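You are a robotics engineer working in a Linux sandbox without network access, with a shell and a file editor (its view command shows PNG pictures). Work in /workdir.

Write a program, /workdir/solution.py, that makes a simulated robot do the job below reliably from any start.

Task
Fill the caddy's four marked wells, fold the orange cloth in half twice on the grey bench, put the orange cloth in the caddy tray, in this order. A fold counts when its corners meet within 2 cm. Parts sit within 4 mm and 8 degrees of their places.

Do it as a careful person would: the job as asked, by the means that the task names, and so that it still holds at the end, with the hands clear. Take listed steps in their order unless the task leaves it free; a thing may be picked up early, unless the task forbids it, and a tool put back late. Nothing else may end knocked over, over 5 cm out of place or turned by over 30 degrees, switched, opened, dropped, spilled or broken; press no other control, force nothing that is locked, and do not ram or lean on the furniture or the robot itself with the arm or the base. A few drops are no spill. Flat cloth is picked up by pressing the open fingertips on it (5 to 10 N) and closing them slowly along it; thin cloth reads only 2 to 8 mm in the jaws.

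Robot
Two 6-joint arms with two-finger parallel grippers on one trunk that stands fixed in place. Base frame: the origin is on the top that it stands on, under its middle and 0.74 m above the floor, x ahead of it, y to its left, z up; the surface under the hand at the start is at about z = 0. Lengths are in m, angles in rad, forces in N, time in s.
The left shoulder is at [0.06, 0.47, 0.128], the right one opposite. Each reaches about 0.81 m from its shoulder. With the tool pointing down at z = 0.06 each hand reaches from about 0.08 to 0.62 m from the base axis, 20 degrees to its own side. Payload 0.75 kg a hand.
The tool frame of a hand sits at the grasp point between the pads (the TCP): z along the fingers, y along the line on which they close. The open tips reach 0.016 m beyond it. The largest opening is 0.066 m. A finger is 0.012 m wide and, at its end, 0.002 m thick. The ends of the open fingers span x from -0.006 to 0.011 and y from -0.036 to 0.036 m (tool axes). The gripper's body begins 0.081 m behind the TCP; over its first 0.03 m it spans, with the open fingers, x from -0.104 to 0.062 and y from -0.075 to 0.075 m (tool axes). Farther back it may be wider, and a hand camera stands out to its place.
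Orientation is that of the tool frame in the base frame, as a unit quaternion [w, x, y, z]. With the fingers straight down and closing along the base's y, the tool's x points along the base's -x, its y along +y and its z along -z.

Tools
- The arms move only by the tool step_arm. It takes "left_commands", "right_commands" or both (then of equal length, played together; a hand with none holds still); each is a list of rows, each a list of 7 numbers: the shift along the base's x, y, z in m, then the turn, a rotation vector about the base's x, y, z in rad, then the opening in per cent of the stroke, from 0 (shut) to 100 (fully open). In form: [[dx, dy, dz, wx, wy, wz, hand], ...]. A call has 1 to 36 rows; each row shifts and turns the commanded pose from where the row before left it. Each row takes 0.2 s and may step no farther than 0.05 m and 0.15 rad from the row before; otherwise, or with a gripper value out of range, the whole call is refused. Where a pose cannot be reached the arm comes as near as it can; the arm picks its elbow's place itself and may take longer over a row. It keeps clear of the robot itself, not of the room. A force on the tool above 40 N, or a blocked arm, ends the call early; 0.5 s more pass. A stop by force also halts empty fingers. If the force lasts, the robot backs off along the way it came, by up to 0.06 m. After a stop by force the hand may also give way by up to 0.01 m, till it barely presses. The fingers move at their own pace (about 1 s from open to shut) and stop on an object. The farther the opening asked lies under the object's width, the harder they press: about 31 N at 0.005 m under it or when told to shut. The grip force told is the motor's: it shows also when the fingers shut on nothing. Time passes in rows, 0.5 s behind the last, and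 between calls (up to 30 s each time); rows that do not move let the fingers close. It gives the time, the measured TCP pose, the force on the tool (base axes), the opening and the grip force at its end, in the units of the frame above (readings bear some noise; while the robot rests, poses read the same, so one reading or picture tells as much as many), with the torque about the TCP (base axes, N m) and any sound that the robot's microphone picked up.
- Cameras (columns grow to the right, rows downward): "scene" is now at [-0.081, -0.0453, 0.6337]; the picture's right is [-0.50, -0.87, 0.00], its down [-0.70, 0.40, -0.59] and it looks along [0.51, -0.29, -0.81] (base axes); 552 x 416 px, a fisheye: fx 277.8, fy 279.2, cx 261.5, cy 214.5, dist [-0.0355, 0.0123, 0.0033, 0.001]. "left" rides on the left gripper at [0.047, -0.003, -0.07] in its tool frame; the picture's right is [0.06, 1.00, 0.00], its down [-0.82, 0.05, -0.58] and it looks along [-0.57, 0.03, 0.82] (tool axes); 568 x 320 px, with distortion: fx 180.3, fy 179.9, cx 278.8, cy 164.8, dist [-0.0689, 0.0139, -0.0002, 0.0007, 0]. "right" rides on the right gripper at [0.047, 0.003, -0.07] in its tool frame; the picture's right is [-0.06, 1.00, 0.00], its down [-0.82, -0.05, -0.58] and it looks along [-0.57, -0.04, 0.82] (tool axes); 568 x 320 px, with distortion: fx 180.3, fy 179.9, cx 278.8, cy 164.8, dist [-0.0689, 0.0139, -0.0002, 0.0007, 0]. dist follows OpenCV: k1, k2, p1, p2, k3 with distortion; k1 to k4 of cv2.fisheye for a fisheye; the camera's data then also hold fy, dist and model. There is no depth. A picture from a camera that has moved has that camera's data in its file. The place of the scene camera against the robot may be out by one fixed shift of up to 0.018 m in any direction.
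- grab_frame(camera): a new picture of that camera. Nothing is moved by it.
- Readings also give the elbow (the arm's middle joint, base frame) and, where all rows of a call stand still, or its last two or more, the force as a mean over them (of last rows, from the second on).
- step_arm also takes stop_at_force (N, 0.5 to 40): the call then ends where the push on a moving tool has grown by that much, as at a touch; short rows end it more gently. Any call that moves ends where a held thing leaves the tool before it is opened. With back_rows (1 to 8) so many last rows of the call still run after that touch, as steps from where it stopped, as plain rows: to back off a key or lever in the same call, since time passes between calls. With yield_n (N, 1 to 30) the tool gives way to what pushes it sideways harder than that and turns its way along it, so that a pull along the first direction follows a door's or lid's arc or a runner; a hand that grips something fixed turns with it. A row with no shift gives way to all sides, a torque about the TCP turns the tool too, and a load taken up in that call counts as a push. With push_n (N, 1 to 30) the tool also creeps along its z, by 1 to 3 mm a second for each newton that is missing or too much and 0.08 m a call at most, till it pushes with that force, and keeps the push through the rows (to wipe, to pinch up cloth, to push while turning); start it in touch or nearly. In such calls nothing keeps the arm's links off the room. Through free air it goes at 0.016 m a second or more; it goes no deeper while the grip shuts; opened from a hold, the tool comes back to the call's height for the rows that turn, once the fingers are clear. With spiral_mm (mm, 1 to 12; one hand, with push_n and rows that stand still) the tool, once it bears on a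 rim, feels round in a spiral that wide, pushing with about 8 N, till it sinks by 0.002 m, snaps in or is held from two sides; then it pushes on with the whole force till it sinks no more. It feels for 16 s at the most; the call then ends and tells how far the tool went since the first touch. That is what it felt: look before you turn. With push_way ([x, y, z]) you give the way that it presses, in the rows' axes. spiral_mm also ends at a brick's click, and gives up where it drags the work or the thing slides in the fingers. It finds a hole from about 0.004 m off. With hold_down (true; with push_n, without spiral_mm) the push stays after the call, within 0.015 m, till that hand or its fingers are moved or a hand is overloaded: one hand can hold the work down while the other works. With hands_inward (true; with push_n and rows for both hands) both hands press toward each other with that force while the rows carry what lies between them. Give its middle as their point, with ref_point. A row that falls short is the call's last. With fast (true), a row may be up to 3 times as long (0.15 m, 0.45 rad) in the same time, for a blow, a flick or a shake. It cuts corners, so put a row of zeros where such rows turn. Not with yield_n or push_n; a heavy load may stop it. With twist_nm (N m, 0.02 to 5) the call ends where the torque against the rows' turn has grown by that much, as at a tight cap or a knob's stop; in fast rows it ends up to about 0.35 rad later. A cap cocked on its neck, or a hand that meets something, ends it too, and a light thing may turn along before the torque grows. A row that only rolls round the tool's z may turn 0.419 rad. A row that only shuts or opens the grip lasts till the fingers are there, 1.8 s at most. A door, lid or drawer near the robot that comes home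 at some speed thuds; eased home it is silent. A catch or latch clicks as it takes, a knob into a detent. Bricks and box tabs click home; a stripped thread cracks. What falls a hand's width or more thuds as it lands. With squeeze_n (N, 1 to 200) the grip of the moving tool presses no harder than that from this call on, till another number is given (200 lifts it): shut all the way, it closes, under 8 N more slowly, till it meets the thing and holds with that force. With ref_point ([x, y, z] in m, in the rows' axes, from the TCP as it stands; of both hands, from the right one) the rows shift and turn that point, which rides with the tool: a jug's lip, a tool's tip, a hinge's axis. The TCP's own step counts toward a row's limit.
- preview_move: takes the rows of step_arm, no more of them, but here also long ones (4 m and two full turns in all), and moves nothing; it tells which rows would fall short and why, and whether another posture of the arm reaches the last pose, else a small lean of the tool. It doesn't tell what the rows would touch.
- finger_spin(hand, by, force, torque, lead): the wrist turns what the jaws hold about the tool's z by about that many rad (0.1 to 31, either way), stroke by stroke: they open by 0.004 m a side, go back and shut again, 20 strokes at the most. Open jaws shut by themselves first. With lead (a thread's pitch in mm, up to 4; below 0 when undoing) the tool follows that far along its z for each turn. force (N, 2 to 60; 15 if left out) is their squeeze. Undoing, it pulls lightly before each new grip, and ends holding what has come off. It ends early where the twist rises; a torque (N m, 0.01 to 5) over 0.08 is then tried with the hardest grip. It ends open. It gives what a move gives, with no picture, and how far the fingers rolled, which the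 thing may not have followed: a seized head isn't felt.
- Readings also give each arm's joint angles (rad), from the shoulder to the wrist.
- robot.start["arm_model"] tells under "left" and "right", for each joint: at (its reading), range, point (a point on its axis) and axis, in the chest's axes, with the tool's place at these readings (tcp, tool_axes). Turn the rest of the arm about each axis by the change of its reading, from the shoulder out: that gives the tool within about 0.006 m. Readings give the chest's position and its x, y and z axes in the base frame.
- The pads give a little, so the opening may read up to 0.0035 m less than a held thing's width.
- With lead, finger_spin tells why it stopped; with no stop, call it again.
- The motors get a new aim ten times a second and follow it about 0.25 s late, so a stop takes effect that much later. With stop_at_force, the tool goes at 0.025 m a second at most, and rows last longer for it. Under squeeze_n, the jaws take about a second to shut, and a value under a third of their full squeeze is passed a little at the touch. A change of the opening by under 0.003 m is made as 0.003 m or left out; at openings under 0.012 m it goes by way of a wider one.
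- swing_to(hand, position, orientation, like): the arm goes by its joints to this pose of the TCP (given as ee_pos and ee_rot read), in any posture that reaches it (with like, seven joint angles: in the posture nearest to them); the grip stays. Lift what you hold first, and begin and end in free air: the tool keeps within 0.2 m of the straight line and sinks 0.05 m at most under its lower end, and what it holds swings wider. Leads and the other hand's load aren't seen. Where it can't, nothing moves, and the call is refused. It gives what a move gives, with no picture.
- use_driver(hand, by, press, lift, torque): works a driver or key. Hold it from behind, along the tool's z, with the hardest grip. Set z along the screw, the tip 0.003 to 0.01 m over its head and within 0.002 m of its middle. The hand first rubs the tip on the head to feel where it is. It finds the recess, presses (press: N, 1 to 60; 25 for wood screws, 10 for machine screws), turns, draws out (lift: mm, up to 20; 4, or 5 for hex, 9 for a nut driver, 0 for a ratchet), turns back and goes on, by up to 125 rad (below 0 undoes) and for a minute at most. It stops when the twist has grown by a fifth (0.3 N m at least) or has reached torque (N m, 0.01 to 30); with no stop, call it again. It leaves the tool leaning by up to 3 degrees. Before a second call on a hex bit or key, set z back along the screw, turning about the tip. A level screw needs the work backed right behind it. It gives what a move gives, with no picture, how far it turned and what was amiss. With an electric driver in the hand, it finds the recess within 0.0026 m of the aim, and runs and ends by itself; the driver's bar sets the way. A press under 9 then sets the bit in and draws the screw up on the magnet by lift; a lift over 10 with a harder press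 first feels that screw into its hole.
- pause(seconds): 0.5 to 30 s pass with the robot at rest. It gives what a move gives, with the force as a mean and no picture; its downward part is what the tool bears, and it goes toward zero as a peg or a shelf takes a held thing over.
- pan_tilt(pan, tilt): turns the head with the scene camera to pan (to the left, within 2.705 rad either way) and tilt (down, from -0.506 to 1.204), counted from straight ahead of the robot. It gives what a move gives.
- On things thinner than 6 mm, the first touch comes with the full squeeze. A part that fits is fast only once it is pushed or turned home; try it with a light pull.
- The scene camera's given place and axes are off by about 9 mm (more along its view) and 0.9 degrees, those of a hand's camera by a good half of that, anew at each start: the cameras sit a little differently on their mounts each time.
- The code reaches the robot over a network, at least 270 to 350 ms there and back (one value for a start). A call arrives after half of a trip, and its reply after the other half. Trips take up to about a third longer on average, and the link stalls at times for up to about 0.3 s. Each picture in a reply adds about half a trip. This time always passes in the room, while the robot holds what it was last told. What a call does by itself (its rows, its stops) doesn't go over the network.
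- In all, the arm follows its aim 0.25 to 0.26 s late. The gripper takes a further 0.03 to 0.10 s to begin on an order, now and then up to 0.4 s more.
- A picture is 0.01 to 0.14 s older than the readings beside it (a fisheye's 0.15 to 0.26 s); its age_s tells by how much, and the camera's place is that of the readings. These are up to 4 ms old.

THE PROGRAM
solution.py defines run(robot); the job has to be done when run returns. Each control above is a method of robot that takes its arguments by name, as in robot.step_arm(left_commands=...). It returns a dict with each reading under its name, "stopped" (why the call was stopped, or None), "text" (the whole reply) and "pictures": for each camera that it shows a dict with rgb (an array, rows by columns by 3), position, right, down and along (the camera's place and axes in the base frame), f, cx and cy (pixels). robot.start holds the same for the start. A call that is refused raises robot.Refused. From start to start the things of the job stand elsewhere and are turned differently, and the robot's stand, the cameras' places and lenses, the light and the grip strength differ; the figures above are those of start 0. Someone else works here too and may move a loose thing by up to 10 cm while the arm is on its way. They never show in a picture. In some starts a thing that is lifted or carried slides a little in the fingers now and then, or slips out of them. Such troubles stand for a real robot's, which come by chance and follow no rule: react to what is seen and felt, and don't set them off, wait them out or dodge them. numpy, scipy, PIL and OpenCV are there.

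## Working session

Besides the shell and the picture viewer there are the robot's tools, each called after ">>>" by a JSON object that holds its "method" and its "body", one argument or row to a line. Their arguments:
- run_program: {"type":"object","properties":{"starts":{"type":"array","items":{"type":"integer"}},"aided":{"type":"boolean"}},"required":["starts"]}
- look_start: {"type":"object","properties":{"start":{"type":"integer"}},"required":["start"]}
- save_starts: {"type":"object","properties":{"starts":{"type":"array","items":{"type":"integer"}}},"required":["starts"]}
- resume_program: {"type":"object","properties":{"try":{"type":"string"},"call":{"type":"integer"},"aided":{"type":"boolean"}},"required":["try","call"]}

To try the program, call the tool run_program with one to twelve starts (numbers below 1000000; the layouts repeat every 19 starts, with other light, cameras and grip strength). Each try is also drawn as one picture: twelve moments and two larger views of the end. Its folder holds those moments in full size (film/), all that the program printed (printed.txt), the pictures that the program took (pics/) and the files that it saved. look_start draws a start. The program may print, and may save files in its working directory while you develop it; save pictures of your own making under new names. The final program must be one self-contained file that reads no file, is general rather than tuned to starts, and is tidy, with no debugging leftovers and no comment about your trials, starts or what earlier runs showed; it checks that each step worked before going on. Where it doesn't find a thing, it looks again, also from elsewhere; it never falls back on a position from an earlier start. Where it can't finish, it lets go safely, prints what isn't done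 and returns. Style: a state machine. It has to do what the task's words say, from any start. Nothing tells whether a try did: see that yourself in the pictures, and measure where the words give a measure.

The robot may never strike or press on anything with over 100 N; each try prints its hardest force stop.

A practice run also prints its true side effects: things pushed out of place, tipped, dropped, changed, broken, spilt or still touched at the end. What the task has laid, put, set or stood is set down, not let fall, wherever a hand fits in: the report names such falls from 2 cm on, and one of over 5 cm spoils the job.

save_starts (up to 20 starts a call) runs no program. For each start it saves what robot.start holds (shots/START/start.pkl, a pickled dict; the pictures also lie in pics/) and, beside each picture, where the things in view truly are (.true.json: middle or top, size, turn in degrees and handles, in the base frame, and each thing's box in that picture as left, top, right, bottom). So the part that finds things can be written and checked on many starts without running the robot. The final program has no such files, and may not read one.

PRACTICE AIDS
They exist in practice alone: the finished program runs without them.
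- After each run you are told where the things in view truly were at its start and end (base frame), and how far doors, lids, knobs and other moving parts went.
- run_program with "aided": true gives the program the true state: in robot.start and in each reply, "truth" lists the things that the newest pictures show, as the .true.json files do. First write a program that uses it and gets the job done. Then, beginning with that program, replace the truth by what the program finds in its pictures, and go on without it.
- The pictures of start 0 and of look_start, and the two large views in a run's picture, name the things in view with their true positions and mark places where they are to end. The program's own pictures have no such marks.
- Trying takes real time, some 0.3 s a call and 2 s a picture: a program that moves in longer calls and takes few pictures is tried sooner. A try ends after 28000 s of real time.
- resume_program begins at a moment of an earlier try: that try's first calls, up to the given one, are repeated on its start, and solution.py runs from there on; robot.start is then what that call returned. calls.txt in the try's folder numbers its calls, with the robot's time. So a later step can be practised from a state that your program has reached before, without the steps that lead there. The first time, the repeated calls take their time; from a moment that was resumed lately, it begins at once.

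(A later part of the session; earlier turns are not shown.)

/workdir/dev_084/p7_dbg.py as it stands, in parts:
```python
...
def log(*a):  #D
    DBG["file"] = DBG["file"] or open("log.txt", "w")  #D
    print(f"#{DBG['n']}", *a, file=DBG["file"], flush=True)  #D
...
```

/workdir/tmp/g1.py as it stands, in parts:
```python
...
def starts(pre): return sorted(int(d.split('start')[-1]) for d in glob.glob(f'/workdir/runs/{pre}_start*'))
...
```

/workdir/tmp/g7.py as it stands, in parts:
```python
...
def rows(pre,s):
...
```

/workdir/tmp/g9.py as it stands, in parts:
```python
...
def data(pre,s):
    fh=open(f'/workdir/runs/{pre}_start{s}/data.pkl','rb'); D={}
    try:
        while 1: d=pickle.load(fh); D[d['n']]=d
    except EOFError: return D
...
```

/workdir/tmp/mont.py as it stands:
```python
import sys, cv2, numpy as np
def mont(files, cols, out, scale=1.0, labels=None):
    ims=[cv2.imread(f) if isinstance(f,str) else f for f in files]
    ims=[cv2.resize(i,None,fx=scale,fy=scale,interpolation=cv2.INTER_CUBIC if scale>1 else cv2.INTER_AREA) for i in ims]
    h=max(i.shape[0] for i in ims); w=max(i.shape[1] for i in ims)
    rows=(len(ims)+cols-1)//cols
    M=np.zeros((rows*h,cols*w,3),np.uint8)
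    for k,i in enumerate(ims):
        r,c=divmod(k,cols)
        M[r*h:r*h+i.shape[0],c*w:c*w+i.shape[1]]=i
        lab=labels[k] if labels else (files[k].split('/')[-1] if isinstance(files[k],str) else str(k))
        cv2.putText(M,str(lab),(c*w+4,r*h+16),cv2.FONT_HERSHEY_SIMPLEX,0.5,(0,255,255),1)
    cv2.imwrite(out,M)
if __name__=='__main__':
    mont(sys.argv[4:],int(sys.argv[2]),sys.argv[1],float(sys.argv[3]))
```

```bash
cd /workdir/tmp; cat > g25.py <<'E'
import sys,re,pickle,numpy as np
from g1 import starts
from g7 import rows
from scipy.spatial.transform import Rotation as Ro
def load(p):
    D={}
    with open(p,'rb') as f:
        while True:
            try: d=pickle.load(f); D[d['n']]=d
            except Exception: return D
def pose(D,n):
    o=[]
    for h in('left','right'):
        w,x,y,z=D[n]['r'][h+'_ee_rot']; A=Ro.from_quat([x,y,z,w]).as_matrix(); o.append((1000*(np.array(D[n]['r'][h+'_ee_pos'])+A@[0.0025,0,0.016]),A))
    return o
def leans(P):
    a=P[1][0]-P[0][0]; a[2]=0; a/=np.linalg.norm(a); n=np.cross(a,[0,0,1])
    return [np.degrees(np.arcsin(P[0][1][:,2]@a)),np.degrees(np.arcsin(-P[1][1][:,2]@a))],[np.degrees(np.arcsin(P[k][1][:,1]@a*np.sign(P[k][1][:,1]@n))) for k in(0,1)]
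out=[]
for pre in sys.argv[1:]:
  for s in starts(pre):
    L=rows(pre,s); D=load(f'/workdir/runs/{pre}_start{s}/data.pkl'); last=None
    for j in [j for j,x in enumerate(L) if x['tag']=='hang']:
        if not any(x['tag']=='short' for x in L[j:j+4]): continue
        k=min(k for k in range(j,len(L)) if L[k]['tag']=='short'); h=L[j]['c']; o=np.argsort(-h[:,2]); up=sorted(o[:2],key=lambda k:-h[k,1]); c0=L[k]['c']; lo=sorted(o[2:],key=lambda k:-c0[k,1])
        p=max(q for q in range(j) if L[q]['tag']=='peeled')
        if p==last: continue
        last=p
        Pp,Ph,Ps=(pose(D,L[q]['n']) for q in(p,j,k)); (lp,sp),(lh,_),(ls,_)=leans(Pp),leans(Ph),leans(Ps)
        t=np.array([q[0] for q in Ph]); ts=np.array([q[0] for q in Ps])
        lat=c0[lo,1].mean()-ts[:,1].mean(); dx=c0[lo[0],0]-c0[lo[1],0]
        out.append((pre,s,t[:,1].mean(),*lp,*sp,*lh,*ls,t[0,2]-t[1,2],h[up[0],2]-t[0,2],h[up[1],2]-t[1,2],h[lo[0],2]-h[lo[1],2],h[lo,1].mean()-t[:,1].mean(),lat,dx,lat-0.52*dx))
print('       lane | lean pinch, skew | lean hang | lean short | dz, corner z | lo dz, lat hang | lat, dx, off')
for r in sorted(out,key=lambda r:r[-1]): print('%s %3s %4d | %3d %3d  %3d %3d | %3d %3d | %3d %3d | %3d %3d %3d | %3d %3d | %3d %3d %3d'%r)
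A=np.array([r[2:] for r in out],float)
def fit(name,X,y):
    X=np.c_[X,np.ones(len(y))]; w=np.ones(len(y))
    for _ in range(10):
        b=np.linalg.lstsq(X*w[:,None],y*w,rcond=None)[0]; r=y-X@b; w=1/np.sqrt(1+(r/12)**2)
    print(name,np.round(b,2),'sd',y.std().round(1),'rms',r.std().round(1),'mad',np.median(np.abs(r)).round(1))
for nm,y in(('lat hang',A[:,13]),('off',A[:,-1])):
    fit(nm+' lane',A[:,[0]],y); fit(nm+' leans pinch hang',A[:,[1,2,5,6]],y); fit(nm+' dlean',A[:,[5,6]]-A[:,[1,2]],y); fit(nm+' dlean dz',np.c_[A[:,[5,6]]-A[:,[1,2]],A[:,9]],y);fit(nm+' dlean dz corner',np.c_[A[:,[5,6]]-A[:,[1,2]],A[:,[9,10,11]]],y); fit(nm+' dlean skew',np.c_[A[:,[5,6]]-A[:,[1,2]],A[:,[3,4]]],y)
E
python g25.py 081 082 083 084
```

```text
       lane | lean pinch, skew | lean hang | lean short | dz, corner z | lo dz, lat hang | lat, dx, off
084  48  161 |   8  -2    0   1 |   6  23 |   6  28 |   7   0 -38 |   0 -17 | -46 -33 -29
083   1  100 |   7   7   -1  -1 |   6  12 |   6  17 |   6  18  -1 |  23  12 |  -3  45 -26
084  47  125 |   7   8    0   2 |   6  17 |   6  23 |   7  21   3 |  21  -4 | -21   7 -25
084  47  124 |   7   7   -1   0 |   7  18 |   7  23 |   4  22   4 |  29  -3 | -17  13 -23
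084  47  127 | -17   8  -13   0 |   5  17 |   6  22 |  10  -4  -2 |  31  -7 | -12  19 -22
083   1  100 |   8  25    0   0 |   6  13 |   6  18 |  -2   8  24 |  -6 -21 | -27 -13 -20
081  16  134 |   7  33   -4 -18 |   7  19 |   6  24 |  -2  -1  23 | -33 -40 | -40 -41 -18
083   5  105 |   7   6   -1   0 |   6  12 |   7  17 |   4   1   6 |  -2 -16 | -14  -8 -10
081  15   41 |   8   0    1   1 |   6   5 |   6   6 |   7   4  14 |  28   3 |  -7   5  -9
083   8  110 |   8 -18    0   0 |   6  11 |   6  18 |   5   1   5 | -15 -11 | -24 -30  -9
084  51  125 |   8  24    1   1 |   6  18 |   7  24 |   1   1   1 |   7  -2 | -11  -5  -8
082   6  108 |   8 -19    0   0 |   6   9 |   6  17 |   1  17  15 | -11 -12 | -12  -8  -8
082   3  120 |   0  -8    2   2 |   6  12 |   7  20 |  -5  13  -9 | -35 -23 | -27 -36  -8
083   4  126 |   7   7    0   1 |   6  18 |   6  23 |   8  -2  25 |   6  -3 |  -6   2  -7
084  50  163 |  -8   8    1   0 |   6  22 |   6  27 |  18  -3   8 |  24  -3 |  -7  -2  -6
081  17  167 |   7   7   -1  -1 |   6  23 |   6  28 |   3  -1  17 | -32 -16 | -28 -43  -6
081  17  166 |   7   6   -1  -1 |   6  22 |   7  28 |  14  -1  17 |  -2   3 | -20 -29  -5
081  11  120 |   8  33    0   0 |   6  15 |   6  20 |  -3   0   1 |  -4  -5 |  -5  -1  -5
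083   6  108 |   8  17   -1 -15 |   6  13 |   6  20 |  -5   0  12 |   6  -1 |  -2   2  -3
084  41  129 |   9   7   -3  -3 |   6  18 |   6  24 |   2   1  20 |   8  -4 |  -1   4  -3
082   1   98 |   8   6    1   1 |   6  10 |   6  17 |  -6   4   0 |  -6  -2 |  -1  -4   0
082   7  140 |   7   7    0   0 |   6  20 |   6  23 |   6   1  -2 |   5   9 |  -6 -13   0
081  17  166 |   8   7   -2  -2 |   6  23 |   6  28 |   9   0  10 |  -7   8 | -11 -24   0
082   2   92 |   8 -16    0   0 |   7   5 |   7  13 |  10   3  -8 |  16   7 |   1  -4   3
084  45  140 |   8   8    0   0 |   8  21 |   8  25 |  14   3   0 |  28  25 |  14  20   4
083  12  159 |   0   8    0   0 |   6  22 |   6  25 |  16  25  -9 |  27  26 |   6   3   4
081  12  161 |   7   8    0   0 |   6  23 |   6  27 |   9  11 -10 |  29  18 |   4   0   4
084  55  167 |   7  15    0   0 |   8  24 |   8  29 |  12   8  10 |  10   2 |   4  -2   5
081  16  139 | -17   8   -2  -2 |   5  17 |   6  23 |  11  -5  17 |   4   7 |   4  -2   5
081   1   87 |   8  -1    0   0 |   6   7 |   6  12 |   0  24   0 | -17   4 |   4  -2   5
082  13  123 | -17   8   -4  -3 |   6  15 |   6  20 |   6   9  -4 |  10  11 |   4  -3   6
082  17  165 |   7   7   -1  -1 |   6  23 |   6  28 |   9   1   4 |  -7  12 |  -7 -27   6
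082  14  165 |   7   8    0   1 |   6  23 |   6  28 |   2   0   1 |  12  25 |  10   7   6
081  17  166 |   8   7   -1   0 |   6  23 |   6  28 |  10  -1  12 | -11   9 |  -3 -22   7
081   5   97 |   7  -7    0 -11 |   6  10 |   6  18 |  -9  10   5 | -38  -5 | -17 -48   7
081  18    4 |   7   7    0   0 |   6   6 |   6   6 |  -2   1   0 |  -7   7 |   4  -7   8
083  15   45 |   7   6    0   0 |   6   6 |   6   7 |   3  10  14 | -12   6 |  -1 -19   8
082   9  130 |   7   6    0   0 |   7  17 |   7  23 |  13   3   0 |  43  23 |  18  20   8
082  10  162 |   7   8    0   1 |   6  23 |   6  27 |   9  -2  -9 |   1  15 |  -6 -29   8
083   0   30 |   7   7    0   2 |   6   6 |   6   7 |   0  18   2 |  18  25 |  15  12   9
082   3  119 |   8   6   -4  -4 |   6  15 |   6  21 |   8  25  -3 |  14  23 |   5  -8   9
083  18    0 |   7   6   -3  -2 |   6   6 |   7   6 |   4  14  12 |  -1   4 |  11   2  10
081   8  109 |   8 -19    1   2 |   6   9 |   7  17 |  -1   4   0 | -20  -1 |   2 -17  11
081  16  131 |   8 -19    0   1 |   7  13 |   6  20 |   6   4  -7 |  -8   2 |   1 -20  12
083   8  116 |   7   7   -1  -1 |   6  14 |   6  21 |   8   0   0 |  -4  17 |   1 -20  12
084  40   90 |   7   7    0   0 |   7  10 |   7  15 |  -1   2  -4 |  13  19 |  14   3  13
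081  16  135 |   7   6    0   1 |   6  17 |   6  23 |   9  -1   6 |  23  29 |  20  14  13
081  16  131 |   8   8    0   0 |   6  18 |   6  24 |   1  -3   4 |   4  12 |  12  -2  13
081  16  131 |   8   7   -2  -1 |   7  18 |   6  23 |   8  16   4 |  30  29 |  22  16  14
081   0   36 |   7   7    0   1 |   6   6 |   6   6 |   5  14  17 |  26  30 |  24  20  14
083  18   15 |  25 -17  -19  -4 |   7   6 |   7   6 |   2 -11   3 |   8  17 |  19  10  14
081  17  168 |   8   7   -1  -1 |   6  23 |   6  28 |  11 -13  12 | -17   5 | -11 -51  15
081   3  131 | -16   8   -4  -5 |   5  15 |   6  22 |   3  -4   1 | -30   0 |  -5 -41  16
081  10  161 |   7   8    1   2 |   6  23 |   6  27 |   4  -1 -11 |  34  38 |  25  16  16
083   2   90 |   7   7   -1   0 |   6   9 |   6  15 |   6   1   1 |  30  37 |  29  22  17
082   4  135 |   7   7    1   1 |   6  18 |   6  23 |   6  -3  -1 | -37 -11 | -12 -61  19
081  16  131 |  -8   8   -3  -3 |   5  15 |   6  23 |   6  30   2 |  19  27 |  25  11  19
084  54  133 |  -8   8   -2  -3 |   5  17 |   6  23 |  10  37  -1 |  -6  19 |  12 -14  19
081  15   45 |   7   7   -1   0 |   6   6 |   6   7 |   1  15   1 |   0  18 |  14 -10  19
084  49  120 |   7   7   -2  -1 |   7  16 |   7  24 |  -2   2  -3 | -17  12 |  11 -17  19
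081  17  166 |   8   7   -1   0 |   6  23 |   6  28 |   8 -11   2 | -22  -3 |  -3 -48  21
081  17  167 |   8   7   -1  -1 |   6  23 |   6  27 |  17 -10  14 | -14  11 |  -9 -59  21
083  11  125 |   8   7   -1  -1 |   6  18 |   6  23 |   7   8  -4 |  -6  15 |  11 -19  21
081  17  166 |   8   7   -1  -1 |   6  23 |   6  28 |   9 -13  14 | -37  -5 |  -9 -68  25
084  52  166 |   7   8    0   0 |   7  24 |   7  28 |   9  -1  -5 |  56  61 |  41  30  25
084  56    9 |   8   8    0   0 |   6   6 |   6   7 |   5   5   7 |   2  10 |  17 -19  27
082  16  130 |   7   7   -1  -1 |   6  18 |   6  23 |   6   0  -3 |  21  49 |  39  24  27
084  49  119 |   8   7   -1  -2 |   7  15 |   7  24 |   1   0  -4 |  -4  29 |  26  -5  28
084  54  131 |   8   7   -1   0 |   6  18 |   6  23 |   7 -13  -3 |  45  52 |  44  27  30
081  16  133 |   7   7    0   0 |   6  18 |   6  23 |   1   0  -3 |  13  28 |  29  -3  31
084  49  121 | -17   8   -5  -6 |   5  14 |   6  23 |   3  16  20 |  17  32 |  40  16  31
083  16  133 |   8   7    0   0 |   7  19 |   6  23 |   0  11  -7 |  15  38 |  65  18  56
lat hang lane [-0.01  9.99] sd 18.4 rms 18.5 mad 11.7
lat hang leans pinch hang [ -0.07   0.45   8.04  -0.28 -41.95] sd 18.4 rms 19.1 mad 12.3
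lat hang dlean [-0.12 -0.19 10.81] sd 18.4 rms 18.6 mad 12.9
lat hang dlean dz [-0.23 -0.33  0.86  7.39] sd 18.4 rms 17.9 mad 11.3
lat hang dlean dz corner [-0.37 -0.45  0.97  0.09 -0.77 11.11] sd 18.4 rms 16.8 mad 7.6
lat hang dlean skew [ 0.04 -0.26 -1.01  0.86 11.07] sd 18.4 rms 18.2 mad 12.5
off lane [-0.02 10.93] sd 15.8 rms 15.8 mad 10.4
off leans pinch hang [ 3.000e-02 -1.000e-01 -1.350e+00  1.000e-02  1.799e+01] sd 15.8 rms 15.8 mad 10.5
off dlean [-0.02  0.05  8.1 ] sd 15.8 rms 15.8 mad 11.0
off dlean dz [-0.04  0.04  0.13  7.52] sd 15.8 rms 15.8 mad 10.4
off dlean dz corner [-0.05 -0.14  0.16 -0.3  -0.61 12.65] sd 15.8 rms 16.1 mad 8.6
off dlean skew [ 0.14  0.04 -0.79  0.56  7.59] sd 15.8 rms 15.9 mad 9.3
```

```bash
cd /workdir/tmp; cat > g26.py <<'E'
import sys,re,pickle,numpy as np
from g1 import starts
from g7 import rows
out=[]
for pre in sys.argv[1:]:
  for s in starts(pre):
    L=rows(pre,s); last=None
    for j in [j for j,x in enumerate(L) if x['tag']=='hang']:
        if not any(x['tag']=='short' for x in L[j:j+4]): continue
        k=min(k for k in range(j,len(L)) if L[k]['tag']=='short'); h=L[j]['c']; o=np.argsort(-h[:,2]); up=sorted(o[:2],key=lambda k:-h[k,1]); c0=L[k]['c']; lo=sorted(o[2:],key=lambda k:-c0[k,1])
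        p=max(q for q in range(j) if L[q]['tag']=='before')
        if p==last: continue
        last=p; c=L[p]['c']; n=np.linalg.norm; ts=L[k]['tips']
        lat=c0[lo,1].mean()-ts[:,1].mean(); dx=c0[lo[0],0]-c0[lo[1],0]
        nxt=[x for x in L[k:] if x['tag'] in('FOLD1','before')]; e=(np.nan,)*3
        if nxt and nxt[0]['tag']=='FOLD1':
            f=nxt[0]['c']; e=(f[lo[0],0]-f[up[0],0],f[lo[1],0]-f[up[1],0],max(n(f[up[i]]-f[lo[i]]) for i in(0,1)))
        d=lambda c:(n(c[up[0]]-c[up[1]]),n(c[lo[0]]-c[lo[1]]),n(c[up[0]]-c[lo[0]]),n(c[up[1]]-c[lo[1]]),n(c[up[0]]-c[lo[1]]),n(c[up[1]]-c[lo[0]]))
        out.append((pre,s,''.join(map(str,up+lo)),*d(c),*d(h),lat-0.52*dx,*e))
print('      order | flat: top low left right diagL diagR | hang same | off | errs')
for r in sorted(out,key=lambda r:r[15]): print('%s %3s %s | %3d %3d %3d %3d  %3d %3d | %3d %3d %3d %3d  %3d %3d | %3d | %4.0f %4.0f = %3.0f'%r)
E
python g26.py 082 083 084
```

```text
      order | flat: top low left right diagL diagR | hang same | off | errs
084  48 0132 | 240 174 202 178  323 228 | 238 232 209 164  333 260 | -29 |   -2  -57 =  62
083   1 3021 | 272 271 270 271  376 391 | 259 242 261 249  362 348 | -26 |  nan  nan = nan
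084  47 2310 | 277 263 264 269  388 369 | 252 256 247 249  370 335 | -24 |  nan  nan = nan
084  47 2310 | 275 264 259 270  386 368 | 239 255 240 249  364 329 | -23 |   21  -17 =  24
084  47 2310 | 274 259 254 274  390 360 | 254 250 225 245  358 326 | -22 |  nan  nan = nan
083   1 2130 | 272 251 271 271  391 360 | 240 257 248 262  372 339 | -20 |    5   -1 =  16
083   5 2310 | 271 233 261 237  358 348 | 255 251 245 242  363 338 | -10 |    0   -4 =  15
083   8 0132 | 270 272 278 268  389 379 | 264 270 253 238  374 350 |  -9 |  -16  -12 =  18
084  51 2130 | 272 273 271 259  388 372 | 262 273 248 253  369 363 |  -8 |    2    0 =   8
082   6 0132 | 274 271 275 270  390 381 | 259 268 266 253  374 365 |  -8 |    4  -20 =  22
082   3 1203 | 276 273 276 274  387 391 | 250 271 274 225  374 345 |  -8 |  nan  nan = nan
083   4 0312 | 276 267 274 271  388 382 | 258 265 250 275  370 370 |  -7 |  -17  -10 =  19
084  50 2310 | 272 265 269 276  386 379 | 241 251 233 250  355 334 |  -6 |    0   26 =  32
083   6 2130 | 271 272 276 263  386 378 | 269 269 251 274  369 382 |  -3 |   -2   -7 =  12
084  41 0132 | 276 276 270 276  390 386 | 230 270 251 274  366 357 |  -3 |  -11   -8 =  21
082   1 0132 | 273 276 273 276  392 385 | 264 274 254 249  368 367 |   0 |  -12   -4 =  19
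082   7 3021 | 269 274 248 270  363 388 | 267 266 251 247  363 366 |   0 |  -11   -9 =  12
082   2 0132 | 266 221 267 273  381 344 | 267 251 242 235  368 333 |   3 |    5  -57 =  57
084  45 3021 | 264 274 273 269  375 388 | 252 266 242 246  347 363 |   4 |  -25  -14 =  42
083  12 1023 | 268 273 274 273  379 390 | 250 267 273 246  368 364 |   4 |   -8   11 =  13
084  55 3021 | 265 261 274 254  362 382 | 252 245 256 242  343 353 |   5 |    2    6 =   9
082  13 1023 | 268 269 274 273  375 391 | 260 265 255 244  360 365 |   6 |   -4    4 =  12
082  17 3021 | 266 261 276 257  363 386 | 260 259 250 236  342 367 |   6 |   -5  -13 =  16
082  14 3021 | 272 265 275 260  370 387 | 259 262 247 259  344 382 |   6 |  -11   -3 =  22
083  15 3201 | 278 259 274 261  366 391 | 253 252 277 266  358 383 |   8 |  -16   -9 =  18
082   9 0132 | 261 231 175 272  360 291 | 266 247 220 246  351 341 |   8 |  -44   -2 =  46
082  10 3021 | 272 262 274 256  367 385 | 255 252 247 232  339 358 |   8 |  -22    0 =  23
083   0 3021 | 274 269 274 267  379 388 | 259 262 248 251  347 374 |   9 |    4  -18 =  18
082   3 1203 | 273 276 275 270  385 389 | 237 274 275 250  372 360 |   9 |    0    4 =  12
083  18 0312 | 269 271 267 248  374 372 | 255 257 253 246  362 352 |  10 |  -12    3 =  25
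083   8 3021 | 275 262 276 267  371 391 | 255 256 249 239  343 363 |  12 |  nan  nan = nan
084  40 3021 | 275 271 273 266  377 389 | 245 254 246 249  345 357 |  13 |  -25    0 =  25
083  18 1023 | 266 258 276 270  375 381 | 270 259 227 246  340 368 |  14 |  nan  nan = nan
083   2 3021 | 273 271 272 274  380 390 | 248 266 226 247  336 362 |  17 |   -3   18 =  23
082   4 3021 | 267 257 274 235  355 374 | 277 252 249 207  346 351 |  19 |  -11    9 =  39
084  54 1023 | 265 260 263 265  351 393 | 245 263 275 218  352 354 |  19 |  nan  nan = nan
084  49 3021 | 264 265 266 263  356 393 | 245 261 256 233  340 363 |  19 |  nan  nan = nan
083  11 3021 | 272 262 275 240  350 389 | 243 266 249 219  340 350 |  21 |    8   32 =  34
084  52 3021 | 267 263 270 262  363 388 | 242 252 231 265  328 368 |  25 |  -25   -3 =  25
084  56 3201 | 270 224 191 222  314 328 | 266 258 244 243  345 370 |  27 |  -23  -16 =  24
082  16 3021 | 269 258 268 258  353 389 | 271 245 245 258  337 382 |  27 |  -12   -3 =  13
084  49 3021 | 274 251 275 235  335 393 | 246 257 241 230  324 363 |  28 |  -19   10 =  23
084  54 1023 | 268 244 196 219  292 363 | 268 266 202 245  320 369 |  30 |  -62   30 =  62
084  49 3021 | 260 260 262 261  345 391 | 232 253 243 257  336 358 |  31 |  nan  nan = nan
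083  16 3021 | 270 256 259 257  346 388 | 280 202 245 253  330 358 |  56 |    1   53 =  54
```

```bash
cd /workdir/tmp; cat pk.py; ls ../runs/084_start49 | tr '\n' ' '; cat ../dev/p7_dbg.py; grep -E " T |STATE" ../runs/084_start49/log.txt | cut -c1-200 | sed -n 1,200p | grep -A100 survey_cloth | head -90
```

```text
# pk.py PREFIX cols scale start:name,name ...
import sys
from mont import mont
pre,cols,scale=sys.argv[1:4]; fs=[];lb=[]
for a in sys.argv[4:]:
    s,ns=a.split(':')
    for n in ns.split(','):
        fs.append(f'/workdir/runs/{pre}_start{s}/{n[0]}{int(n[1:]):04d}.jpg'); lb.append(f'{s}:{n}')
mont(fs,int(cols),'/workdir/tmp/a.png',float(scale),lb)
calls.txt d0005.jpg d0007.jpg d0012.jpg d0014.jpg d0016.jpg d0018.jpg d0022.jpg d0026.jpg d0030.jpg d0034.jpg d0036.jpg d0044.jpg d0046.jpg d0051.jpg d0053.jpg d0063.jpg d0065.jpg d0070.jpg d0072.jpg d0074.jpg d0076.jpg d0080.jpg d0085.jpg d0089.jpg d0091.jpg d0099.jpg d0101.jpg d0106.jpg d0108.jpg d0110.jpg d0113.jpg d0117.jpg d0121.jpg d0123.jpg d0131.jpg d0133.jpg d0139.jpg d0141.jpg d0143.jpg d0147.jpg d0151.jpg d0155.jpg d0159.jpg d0162.jpg d0164.jpg data.pkl film film.png h0174.jpg h0176.jpg h0188.jpg h0190.jpg h0202.jpg h0203.jpg h0205.jpg h0206.jpg h0250.jpg h0252.jpg h0264.jpg h0265.jpg h0267.jpg h0268.jpg h0296.jpg h0297.jpg h0299.jpg h0300.jpg h0313.jpg h0314.jpg h0316.jpg h0317.jpg h0335.jpg h0336.jpg h0338.jpg h0339.jpg h0352.jpg h0353.jpg h0355.jpg h0356.jpg h0374.jpg h0375.jpg h0377.jpg h0378.jpg h0391.jpg h0392.jpg h0394.jpg h0395.jpg h0397.jpg h0398.jpg h0426.jpg h0427.jpg h0429.jpg h0430.jpg h0443.jpg h0444.jpg h0446.jpg h0447.jpg h0449.jpg h0450.jpg h0483.jpg h0501.jpg log.txt pics printed.txt s0172.jpg s0186.jpg s0200.jpg s0233.jpg s0243.jpg s0248.jpg s0262.jpg s0294.jpg s0333.jpg s0372.jpg s0415.jpg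 s0424.jpg s0472.jpg s0481.jpg s0499.jpg solution.py w0411.jpg w0412.jpg w0441.jpg w0466.jpg w0468.jpg w0469.jpg w0493.jpg w0510.jpg w0518.jpg import time, pickle  #D
np.set_printoptions(precision=4, suppress=True, linewidth=220)  #D
DBG = dict(n=0, file=None, truth=None, count=0)  #D
def log(*a):  #D
    DBG["file"] = DBG["file"] or open("log.txt", "w")  #D
    print(f"#{DBG['n']}", *a, file=DBG["file"], flush=True)  #D
def draw(view, pixels, save=False, colour=(0, 255, 255), k=2):  #D
    if not hasattr(view, "im"): view.im = cv2.resize(np.uint8(np.clip(view.rgb * 170, 0, 255))[..., ::-1].copy(), None, fx=k, fy=k, interpolation=cv2.INTER_CUBIC)  #D
    for p in np.clip(pixels, -999, 999): cv2.circle(view.im, (int((p[0] + .5) * k), int((p[1] + .5) * k)), 1, colour, -1)  #D
    cv2.imwrite(f"d{DBG['n']:04d}.jpg", view.im)  #D
def keep(name, image): cv2.imwrite(f"{name}{DBG['n']:04d}.jpg", image)  #D
class Spy:  #D
    def __init__(s, robot): s.r, s.start, s.Refused, s.f = robot, robot.start, robot.Refused, open("data.pkl", "wb"); DBG["truth"] = robot.start.get("truth"); s.fix()  #D
    def fix(s):  #D
        if "left" not in (s.start.get("pictures") or {}) or "right" not in s.start["pictures"] or "left_ee_pos" not in s.start:  #D
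            s.start = dict(s.pause(seconds=0.5)); s.start["pictures"] = {h: s.grab_frame(camera=h)["pictures"][h] for h in HANDS}  #D
    def __getattr__(s, name):  #D
        def call(**k):  #D
            r = getattr(s.r, name)(**k); DBG["n"] += 1  #D
            if r.get("truth"): DBG["truth"] = r["truth"]  #D
            q = {a: v for a, v in r.items() if a != "pictures"}; q["pictures"] = {c: {a: v for a, v in p.items() if a != "rgb"} for c, p in (r.get("pictures") or {}).items()}  #D
            pickle.dump(dict(n=DBG["n"], name=name, k=k, r=q), s.f); s.f.flush()  #D
            return r  #D
        return call  #D
def truth(name="orange cloth"): return next((t for t in DBG["truth"] or [] if t["name"] == name), None)  #D
def show(outline, corners=(), marks=(), name="c"):  #D
    plan = outline.plan; k = 420 / plan.size; im = cv2.resize(np.uint8(np.clip(plan.lay(outline.view, outline.view.rgb) * 170, 0, 255))[..., ::-1].transpose(1, 0, 2)[::-1, ::-1].copy(), None, fx=k, fy=k, interpolation=cv2.INTER_CUBIC)  #D
    px = lambda p: tuple(int(v) for v in (plan.size - 0.5 - plan.cells(p)[::-1]) * k)  #D
    for i, c in enumerate(corners):  #D
        cv2.line(im, px(c.tip), px(c.tip - 0.015 * c.inward), (255, 0, 0), 1); cv2.putText(im, f"{c.score:.2f}"[1:], px(c.tip - 0.02 * c.inward), 0, 0.4, (255, 0, 0), 1)  #D
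    for m in marks: cv2.circle(im, px(m), 4, (0, 0, 255), 1)  #D
    t = truth()  #D
    if t:  #D
        for i, c in enumerate(t["own_corners"]): cv2.putText(im, str(i), tuple(np.add(px(np.array(c)), (-4, 4))), 0, 0.4, (0, 110, 0), 1)  #D
        log("TRUTH", t["lies_open"], np.array(t["own_corners"]).ravel())  #D
    keep(name, im)  #D
def snap(view, name): keep(name, cv2.cvtColor(np.uint8(np.clip(view.rgb * 170, 0, 255)), cv2.COLOR_RGB2BGR))  #D
def T(tag):  #D
    t = truth()  #D
    if t:  #D
        c = np.array(t["own_corners"]); d = np.linalg.norm(c[:, None] - c, axis=2) * 1000  #D
        log("T", tag, t["lies_open"], t["top_z"], " ".join(str(np.round(1000 * p).astype(int)) for p in c), "meet", sorted(int(d[i, j]) for i in range(4) for j in range(i) if d[i, j] < 70))  #D
def near_truth(p):  #D
    t = truth()  #D
    if t:  #D
        c = np.array(t["own_corners"]) - p; i = np.linalg.norm(c, axis=1).argmin(); return int(i), np.round(1000 * c[i]).astype(int)  #D
#170 == STATE survey_cloth 314.5 air duster
#172 T survey 0.24 0.057 [298 258  15] [345 192   1] [309 155   1] [442 245   1] meet [51]
#172 == STATE judge_open 318.5 air duster
#172 == STATE drag_cloth 318.5 air duster
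#183 == STATE survey_cloth 339.1 air duster
#186 T survey 0.44 0.031 [432 279   1] [403 178   4] [386 138  18] [637 110   5] meet [45]
#186 == STATE judge_open 345.0 air duster
#186 == STATE drag_cloth 345.0 air duster
#197 == STATE survey_cloth 366.7 air duster
#200 T survey 0.64 0.025 [363 261   1] [193 154   4] [155 119   8] [395  -3  22] meet [51]
#200 == STATE judge_open 372.2 air duster
#200 == STATE lift_cloth 372.2 air duster
#206 T before 0.64 0.025 [363 261   1] [193 154   4] [155 119   8] [395  -3  22] meet [51]
#216 T peeled 0.5 0.041 [313 250  41] [199 151   4] [168 121   7] [349   3  23] meet [43]
#217 == STATE spread_cloth 400.4 air duster
#221 T down 0.88 0.035 [219 242  33] [448 227   1] [468 -34   6] [229   3  23] meet []
#222 T parted 0.95 0.027 [202 239  27] [448 227   1] [468 -34   6] [221  -6  20] meet []
#223 T free 0.97 0.018 [192 239   3] [448 227   1] [468 -34   6] [209 -12  18] meet []
#227 T pressed 0.96 0.018 [192 239   3] [448 227   1] [468 -34   6] [209 -12  18] meet []
#228 T opened 0.96 0.018 [196 241   3] [448 227   1] [468 -34   6] [212 -12  18] meet []
#229 T tamped 0.96 0.018 [193 238   2] [448 227   1] [468 -34   6] [211 -12  18] meet []
#230 T ironed 0.98 0.018 [192 239   1] [448 227   1] [469 -34   6] [209 -16  18] meet []
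#230 == STATE survey_cloth 430.9 air duster
#233 T survey 0.98 0.018 [192 239   1] [448 227   1] [469 -34   6] [209 -16  18] meet []
#233 == STATE judge_open 436.8 air duster
#233 == STATE drag_cloth 436.8 air duster
#240 == STATE survey_cloth 453.9 air duster
#243 T survey 0.98 0.018 [233 134   2] [433 292   1] [622 119   6] [419 -46  18] meet []
#243 == STATE judge_open 459.7 air duster
#243 == STATE lift_cloth 459.7 air duster
#244 == STATE free_cloth 465.5 air duster
#245 == STATE survey_cloth 467.0 air duster
#248 T survey 0.98 0.018 [233 134   2] [433 292   1] [622 119   6] [419 -46  18] meet []
#248 == STATE judge_open 473.3 air duster
#248 == STATE drag_cloth 473.3 air duster
#259 == STATE survey_cloth 492.8 air duster
#262 T survey 0.99 0.018 [137  56   2] [292 263   1] [519 142   6] [366 -69  18] meet []
#262 == STATE judge_open 498.3 air duster
#262 == STATE lift_cloth 498.3 air duster
#268 T before 0.99 0.018 [137  56   2] [292 263   1] [519 142   6] [366 -69  18] meet []
#277 T peeled 0.82 0.04 [181  29  40] [304 242  24] [516 142   6] [358 -67  18] meet []
#278 == STATE spread_cloth 525.7 air duster
#282 T down 0.9 0.035 [212   9  35] [220 242   5] [464 279   6] [453  15  19] meet []
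#283 T parted 0.95 0.019 [202   0  18] [215 246   1] [464 279   6] [453  15  19] meet []
#284 T free 0.95 0.019 [200   0  16] [213 249   1] [464 279   6] [453  15  19] meet []
#288 T pressed 0.95 0.019 [201   1  17] [213 249   1] [464 279   6] [453  15  19] meet []
#289 T opened 0.96 0.019 [203   0  15] [210 253   1] [464 279   6] [453  15  19] meet []
#290 T tamped 0.97 0.019 [198   0  12] [203 251   1] [464 279   6] [453  15  19] meet []
#291 T ironed 0.98 0.019 [195  -9   7] [203 252   1] [462 277   6] [454  15  19] meet []
#291 == STATE survey_cloth 556.0 air duster
#294 T survey 0.98 0.019 [195  -9   7] [203 252   1] [462 277   6] [454  15  19] meet []
#294 == STATE judge_open 561.9 air duster
#294 == STATE lift_cloth 561.9 air duster
#300 T before 0.98 0.019 [195  -9   7] [203 252   1] [462 277   6] [454  15  19] meet []
#309 T peeled 0.8 0.049 [213  42  49] [208 252   1] [468 269   6] [450  65  34] meet []
#310 == STATE lay_half 591.2 air duster
#311 T hang 0.11 0.315 [185  14 313] [181  28  56] [166 280  73] [196 246 312] meet []
#312 T short 0.59 0.117 [439   6 108] [288  31   1] [304 292   6] [441 246 114] meet []
#315 T high 0.49 0.093 [334  34  93] [288  31   1] [304 292   6] [374 262  85] meet []
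#317 == STATE spread_cloth 604.2 air duster
#321 T down 0.85 0.038 [206  14  30] [459  27  13] [441 293   1] [219 239  31] meet []
#322 T parted 0.9 0.027 [204  -3  23] [459  27  13] [442 293   1] [226 241  27] meet []
#323 T free 0.98 0.016 [199  -6   8] [459  27  13] [442 293   1] [181 246   1] meet []
#327 T pressed 0.97 0.016 [199  -6   8] [459  27  13] [442 293   1] [181 247   1] meet []
#328 T opened 0.97 0.015 [204 -11   8] [459  27  13] [442 293   1] [185 249   1] meet []
#329 T tamped 0.98 0.016 [201 -10   8] [459  27  13] [443 293   1] [181 245   1] meet []
#330 T ironed 0.99 0.016 [200 -17   6] [460  27  13] [443 292   1] [180 247   1] meet []
#330 == STATE survey_cloth 636.3 air duster
#333 T survey 0.99 0.016 [200 -17   6] [460  27  13] [443 292   1] [180 247   1] meet []
#333 == STATE judge_open 642.2 air duster
#333 == STATE lift_cloth 642.2 air duster
#339 T before 0.99 0.016 [200 -17   6] [460  27  13] [443 292   1] [180 247   1] meet []
#348 T peeled 0.83 0.045 [247 -13  20] [457  24  13] [441 288   1] [226 250  37] meet []
#349 == STATE lay_half 668.4 air duster
#350 T hang 0.15 0.308 [184   2 290] [200   3  57] [223 263  40] [192 247 294] meet []
#351 T short 0.63 0.113 [436  -4  83] [300   1   1] [283 262   8] [437 251 100] meet []
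#354 T high 0.5 0.087 [340  -2  68] [300   1   1] [283 262   8] [351 248  75] meet []
#356 == STATE spread_cloth 681.1 air duster
#360 T down 0.9 0.033 [216  -3  10] [427   8  13] [480 255   1] [218 248  33] meet []
#361 T parted 0.93 0.017 [201  -3   1] [427   8  13] [480 255   1] [210 257  10] meet []
#362 T free 0.93 0.017 [201  -5   2] [427   8  13] [480 255   1] [208 258   1] meet []
#366 T pressed 0.93 0.016 [201  -5   2] [427   8  13] [480 255   1] [209 258   1] meet []
#367 T opened 0.93 0.016 [199 -11   6] [427   8  13] [480 255   1] [212 259   1] meet []
#368 T tamped 0.93 0.016 [197 -10   8] [427   8  13] [480 255   1] [207 257   2] meet []
#369 T ironed 0.95 0.016 [193 -15   7] [427   8  13] [480 254   1] [205 259   1] meet []
#369 == STATE survey_cloth 712.9 air duster
#372 T survey 0.95 0.016 [193 -15   7] [427   8  13] [480 254   1] [205 259   1] meet []
#372 == STATE judge_open 718.8 air duster
#372 == STATE lift_cloth 718.8 air duster
#378 T before 0.95 0.016 [193 -15   7] [427   8  13] [480 254   1] [205 259   1] meet []
```

```bash
cd /workdir/tmp; cat > g27.py <<'E'
import cv2,numpy as np,glob,sys
from mont import mont
fs=[];lb=[]
for pre,s,ns in (('084',49,'h0397 h0398 h0377 h0378'),('084',52,''),('083',11,''),('082',16,''),('084',40,'')):
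    if not ns:
        L=open(f'/workdir/runs/{pre}_start{s}/log.txt').read().split('\n'); i=[k for k,l in enumerate(L) if ' T FOLD1' in l][0]
        e=[int(l.split()[0][1:]) for l in L[:i] if ' EDGES ' in l][-2:]; c=[int(l.split()[0][1:]) for l in L[:i] if ' corner ' in l][-2:]
        ns=' '.join('h%04d'%n for n in e+c)
    for n in ns.split(): fs.append(f'/workdir/runs/{pre}_start{s}/{n}.jpg'); lb.append(f'{pre}-{s}:{n}')
mont(fs,4,'/workdir/tmp/a.png',0.8,lb)
E
python g27.py
```

```text
(no output)
```

View /workdir/tmp/a.png

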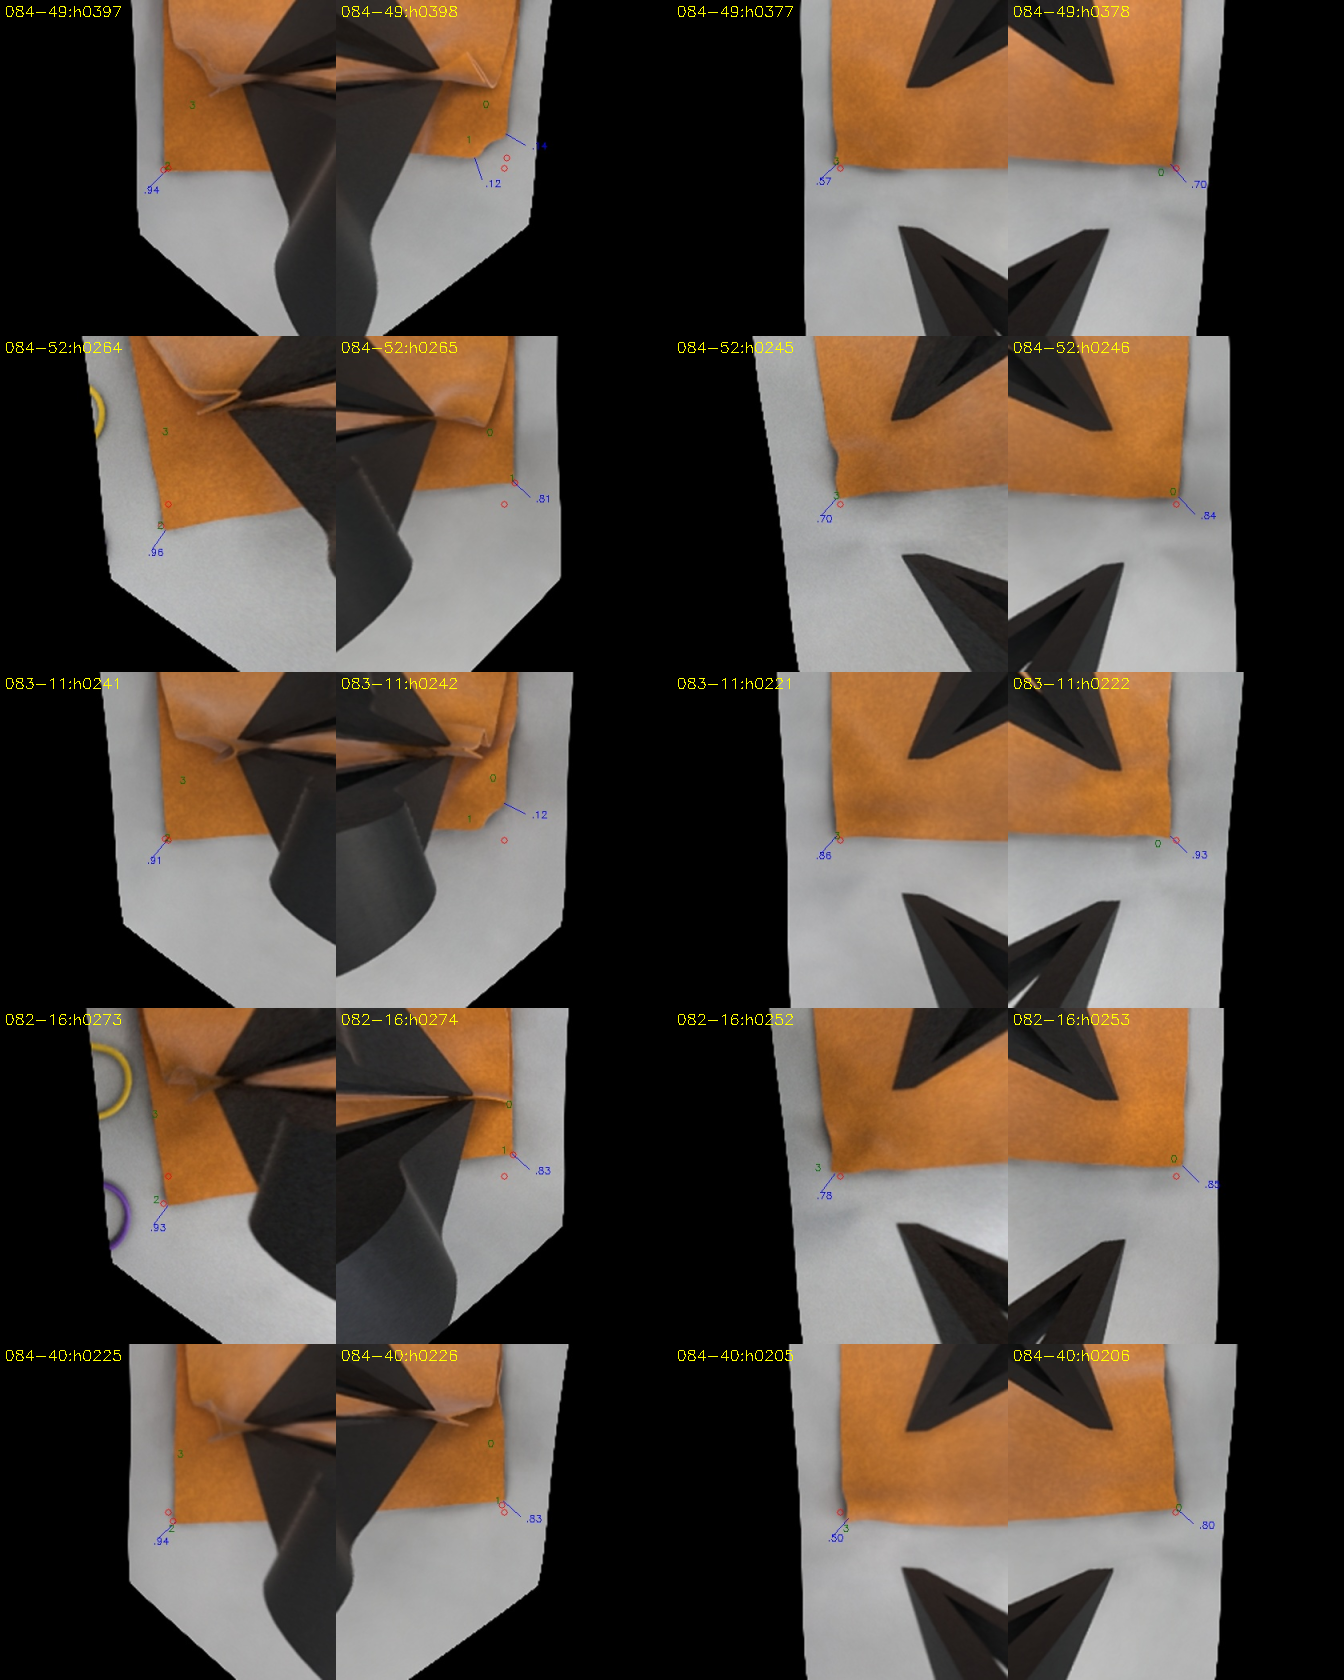

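```bash
cd /workdir/tmp; ls ../runs/084_start49/pics | sed -n '1,8p;150,160p'; cat sm.py | head -60; sed -n 1,120p ../dev/p2_vision.py
```

```text
000_left.json
000_left.png
000_right.json
000_right.png
000_scene.json
000_scene.png
004_scene.json
004_scene.png
304_left.png
305_right.json
305_right.png
333_scene.json
333_scene.png
335_left.json
335_left.png
336_right.json
336_right.png
338_left.json
338_left.png
import pickle,sys,numpy as np
sys.path.insert(0,'/workdir')
import solution as S
from solution import *
S.log=lambda *a: print(*a)
S.show=lambda *a,**k: None
def mk(d):
    v=View.__new__(View); v.__dict__.update(d); v.mask=lambda *a:d['m']; return v
D=pickle.load(open('ds2.pkl','rb'))
for d in D[:6]:
    one=d['fold']=='FOLD1'
    J=Job.__new__(Job)
    class A: pass
    J.arms=A(); J.creases=[] if one else [AHEAD]; J.insets=dict(zip(HANDS,d['ins']))
    for i,lk in enumerate(d['looks']):
        J.arms.look=lambda h: mk(lk['V'][h]); J.arms.point=lambda h,_: lk['tips'][HANDS.index(h)]
        t=lk['tips']; across=unit(level(t[0]-t[1])); along=np.cross(across,UP)*(-1 if one else 1)
        if i==0:
            J.hold=Hold(level(t.mean(0))-0.07*along,along,np.linalg.norm(t[0]-t[1]))
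            J.guess_targets(along if one else turn(VEER*UP)@along, SIDE if one else SIDE/2+0.005)
        print(d['fold'],d['st'],lk['tag'], J.see_targets(0.06 if i==0 else 0.04), (1000*lk['c'][np.argsort(lk['c'][:,2])[:2]]).round().tolist())
# ---------------------------------------------------------------- the fingers

# Outline of a finger in tool axes, y counted from its pad: outer bend, tip corners, inner root.
FINGER = np.array([[22, 20.2, -39.3], [7.8, 1.2, 16.3], [7.8, 0.6, 16.3], [-1.6, 0.6, 16.3], [-20, 5.3, -46]]) / 1000
FINGER_ROOT = np.array([[19.5, 5.3, -39], [29, 5.6, -49], [29, 34, -52]]) / 1000


def finger_offset(view, tcp, axes, gap):
    """By how much (tool axes) the fingers appear shifted in a hand camera's picture: its mounting error."""
    points, normals = [], []
    for side in (-1, 1):
        corners = (FINGER + [0, gap / 2, 0]) * [1, side, 1]
        for a, b, away, far in ((1, 0, [1, side, 0], 0.7), (2, 3, [0, -side, 0], 0.85), (3, 4, [0, -side, 0], 0.4)):
            line = corners[a] + (corners[b] - corners[a]) * np.linspace(0.1 * far, far, 12)[:, None]
            points.append(tcp + line @ axes.T)
            normals.append(view.normals(points[-1], axes @ unit(corners[b] - corners[a]), axes @ away)[1])
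    points, normals, light = np.vstack(points), np.vstack(normals), np.log(view.val + 0.15)
    best = np.zeros(3)
    for step, width in ((0.002, 2.5), (0.0005, 1.0)):
        shifts = best + step * (np.indices((19, 19, 19)).reshape(3, -1).T - 9)
        pixels = view.project(points + (shifts @ axes.T)[:, None])
        contrast = view.sample(light, pixels + width * normals) - view.sample(light, pixels - width * normals)
        score = np.clip(contrast, -0.5, 0.9).mean(1)
        best = shifts[score.argmax()]
    return best, score.max()


def finger_cover(view, tcp, axes, gap):
    """The pixels of a hand camera's picture that its own fingers may cover."""
    cover = np.zeros((view.height, view.width), np.uint8)
    for side in (-1, 1):
        corners = (np.vstack([FINGER, FINGER_ROOT]) + [0, gap / 2, 0]) * [1, side, 1]
        pixels = view.project(tcp + corners @ axes.T)
        rim = view.width / 2 * (1 + side)
        outline = np.vstack([pixels, [[rim, pixels[0, 1]], [rim, view.height], [pixels[4, 0], view.height]]])
        cv2.fillConvexPoly(cover, np.int32(hull(outline)), 1)
    return cv2.dilate(cover, np.ones((7, 7), np.uint8)) > 0


# ---------------------------------------------------------------- the four parts

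Pose = namedtuple("Pose", "foot axis")


def frame(axis):
    """Axes whose third one is the given one."""
    across = unit(np.cross(axis, np.eye(3)[np.abs(axis).argmin()]))
    return np.c_[across, np.cross(axis, across), axis]


class Part:
    """A turned shape with bands of colour. A profile row holds a height and a radius in mm, and the colour above."""

    def __init__(self, name, well, grip, marks, profile):
        self.name, self.well, self.grip, self.marks = name, well, grip, marks
        self.z, self.r = (np.array([row[i] for row in profile]) / 1000 for i in (0, 1))
        self.colours = np.array([row[2] for row in profile])
        self.bands = np.r_[0, np.cumsum(self.colours[1:-1] != self.colours[:-2]), -1]
        self.height, self.radius = self.z[-1], self.r.max()
        self.width = 2 * np.interp(grip, self.z, self.r)

    def cast(self, pose, origin, rays):
        """The row of the profile that each ray meets, or -1 where it passes by."""
        axes = frame(pose.axis)
        o, d = (origin - pose.foot) @ axes, (rays @ axes)[:, None]
        slope = np.diff(self.r) / np.diff(self.z)
        radius = self.r[:-1] + slope * (o[2] - self.z[:-1])
        a = d[..., 0] ** 2 + d[..., 1] ** 2 - (slope * d[..., 2]) ** 2 + 1e-15
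        b = o[0] * d[..., 0] + o[1] * d[..., 1] - slope * d[..., 2] * radius
        square = b * b - a * (o[0] ** 2 + o[1] ** 2 - radius ** 2)
        far = (-b + np.array([-1, 1])[:, None, None] * np.sqrt(np.abs(square))) / a
        z = o[2] + far * d[..., 2]
        far = np.where((square > 0) & (far > 0) & (z >= self.z[:-1]) & (z <= self.z[1:]), far, np.inf).min(0)
        return np.where(np.isfinite(far.min(1)), far.argmin(1), -1)

    def cover(self, view, pose, margin=0.0):
        """The pixels that the part takes up in a picture."""
        points = np.vstack([(r + margin) * ring(16) + z * UP for z, r in zip(self.z, self.r)])
        pixels = view.project(pose.foot + points @ frame(pose.axis).T).clip(-2000, 2000)
        return cv2.fillConvexPoly(np.zeros((view.height, view.width), np.uint8), np.int32(hull(pixels)), 1) > 0

    def edges(self, view, pose):
        """Points (own axes) on the outline and between bands: pixels, normals, colours before and behind."""
        axes = frame(pose.axis)
        eye = (view.origin - pose.foot) @ axes
        points, tangents, away = [], [], []
        for z, r in zip(self.z[1:-1], self.r[1:-1]):
            around = ring(int(r * 1800) + 2)
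            points.append(r * around + z * UP)
            tangents.append(np.cross(UP, around))
            away.append(around)
        for z0, z1, r0, r1 in zip(self.z, self.z[1:], self.r, self.r[1:]):
            cosine = (r0 + (r1 - r0) / (z1 - z0) * (eye[2] - z0)) / np.hypot(eye[0], eye[1])
            along = np.arange(0.002, z1 - z0 - 0.001, 0.002)[:, None]
            for side in (-1, 1) if abs(cosine) < 1 else ():
                out = way(bearing(eye) + side * np.arccos(cosine))
                tangent = UP + out * (r1 - r0) / (z1 - z0)
                points.append(r0 * out + z0 * UP + along * tangent)
                tangents.append(np.tile(unit(tangent), (len(along), 1)))
                away.append(np.tile(out, (len(along), 1)))
        points, tangents, away = np.vstack(points), np.vstack(tangents), np.vstack(away)
        pixels, normals = view.normals(pose.foot + points @ axes.T, tangents @ axes.T, away @ axes.T)
        inner, outer = (self.colours[self.cast(pose, view.origin, view.rays(pixels + s * normals))]
                        for s in (-0.3, 0.3))
        keep = (inner != outer) & (inner != "") & view.inside(pixels, 3)
        return points[keep], pixels[keep], normals[keep], inner[keep], outer[keep]

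    def template(self, view, pose):
        """Points across the line of sight through the part and round it, with the band that each should show."""
        middle = pose.foot + pose.axis * self.height / 2
        grid = 0.003 * (np.indices((43, 43)).reshape(2, -1).T - 21)
        points = middle + grid @ frame(unit(middle - view.origin))[:, :2].T
        bands = self.bands[self.cast(pose, view.origin, unit(points - view.origin))]
        near = cv2.dilate(np.uint8(bands >= 0).reshape(43, 43), np.ones((5, 5), np.uint8)).ravel() > 0
        return points[near], bands[near]

    def slide(self, view, pose, half, step):
        """Shifts the part over the bench to where its colours fit the picture best; gives that fit (1 at best)."""
        points, bands = self.template(view, pose)
        count = 2 * int(half / step) + 1
```

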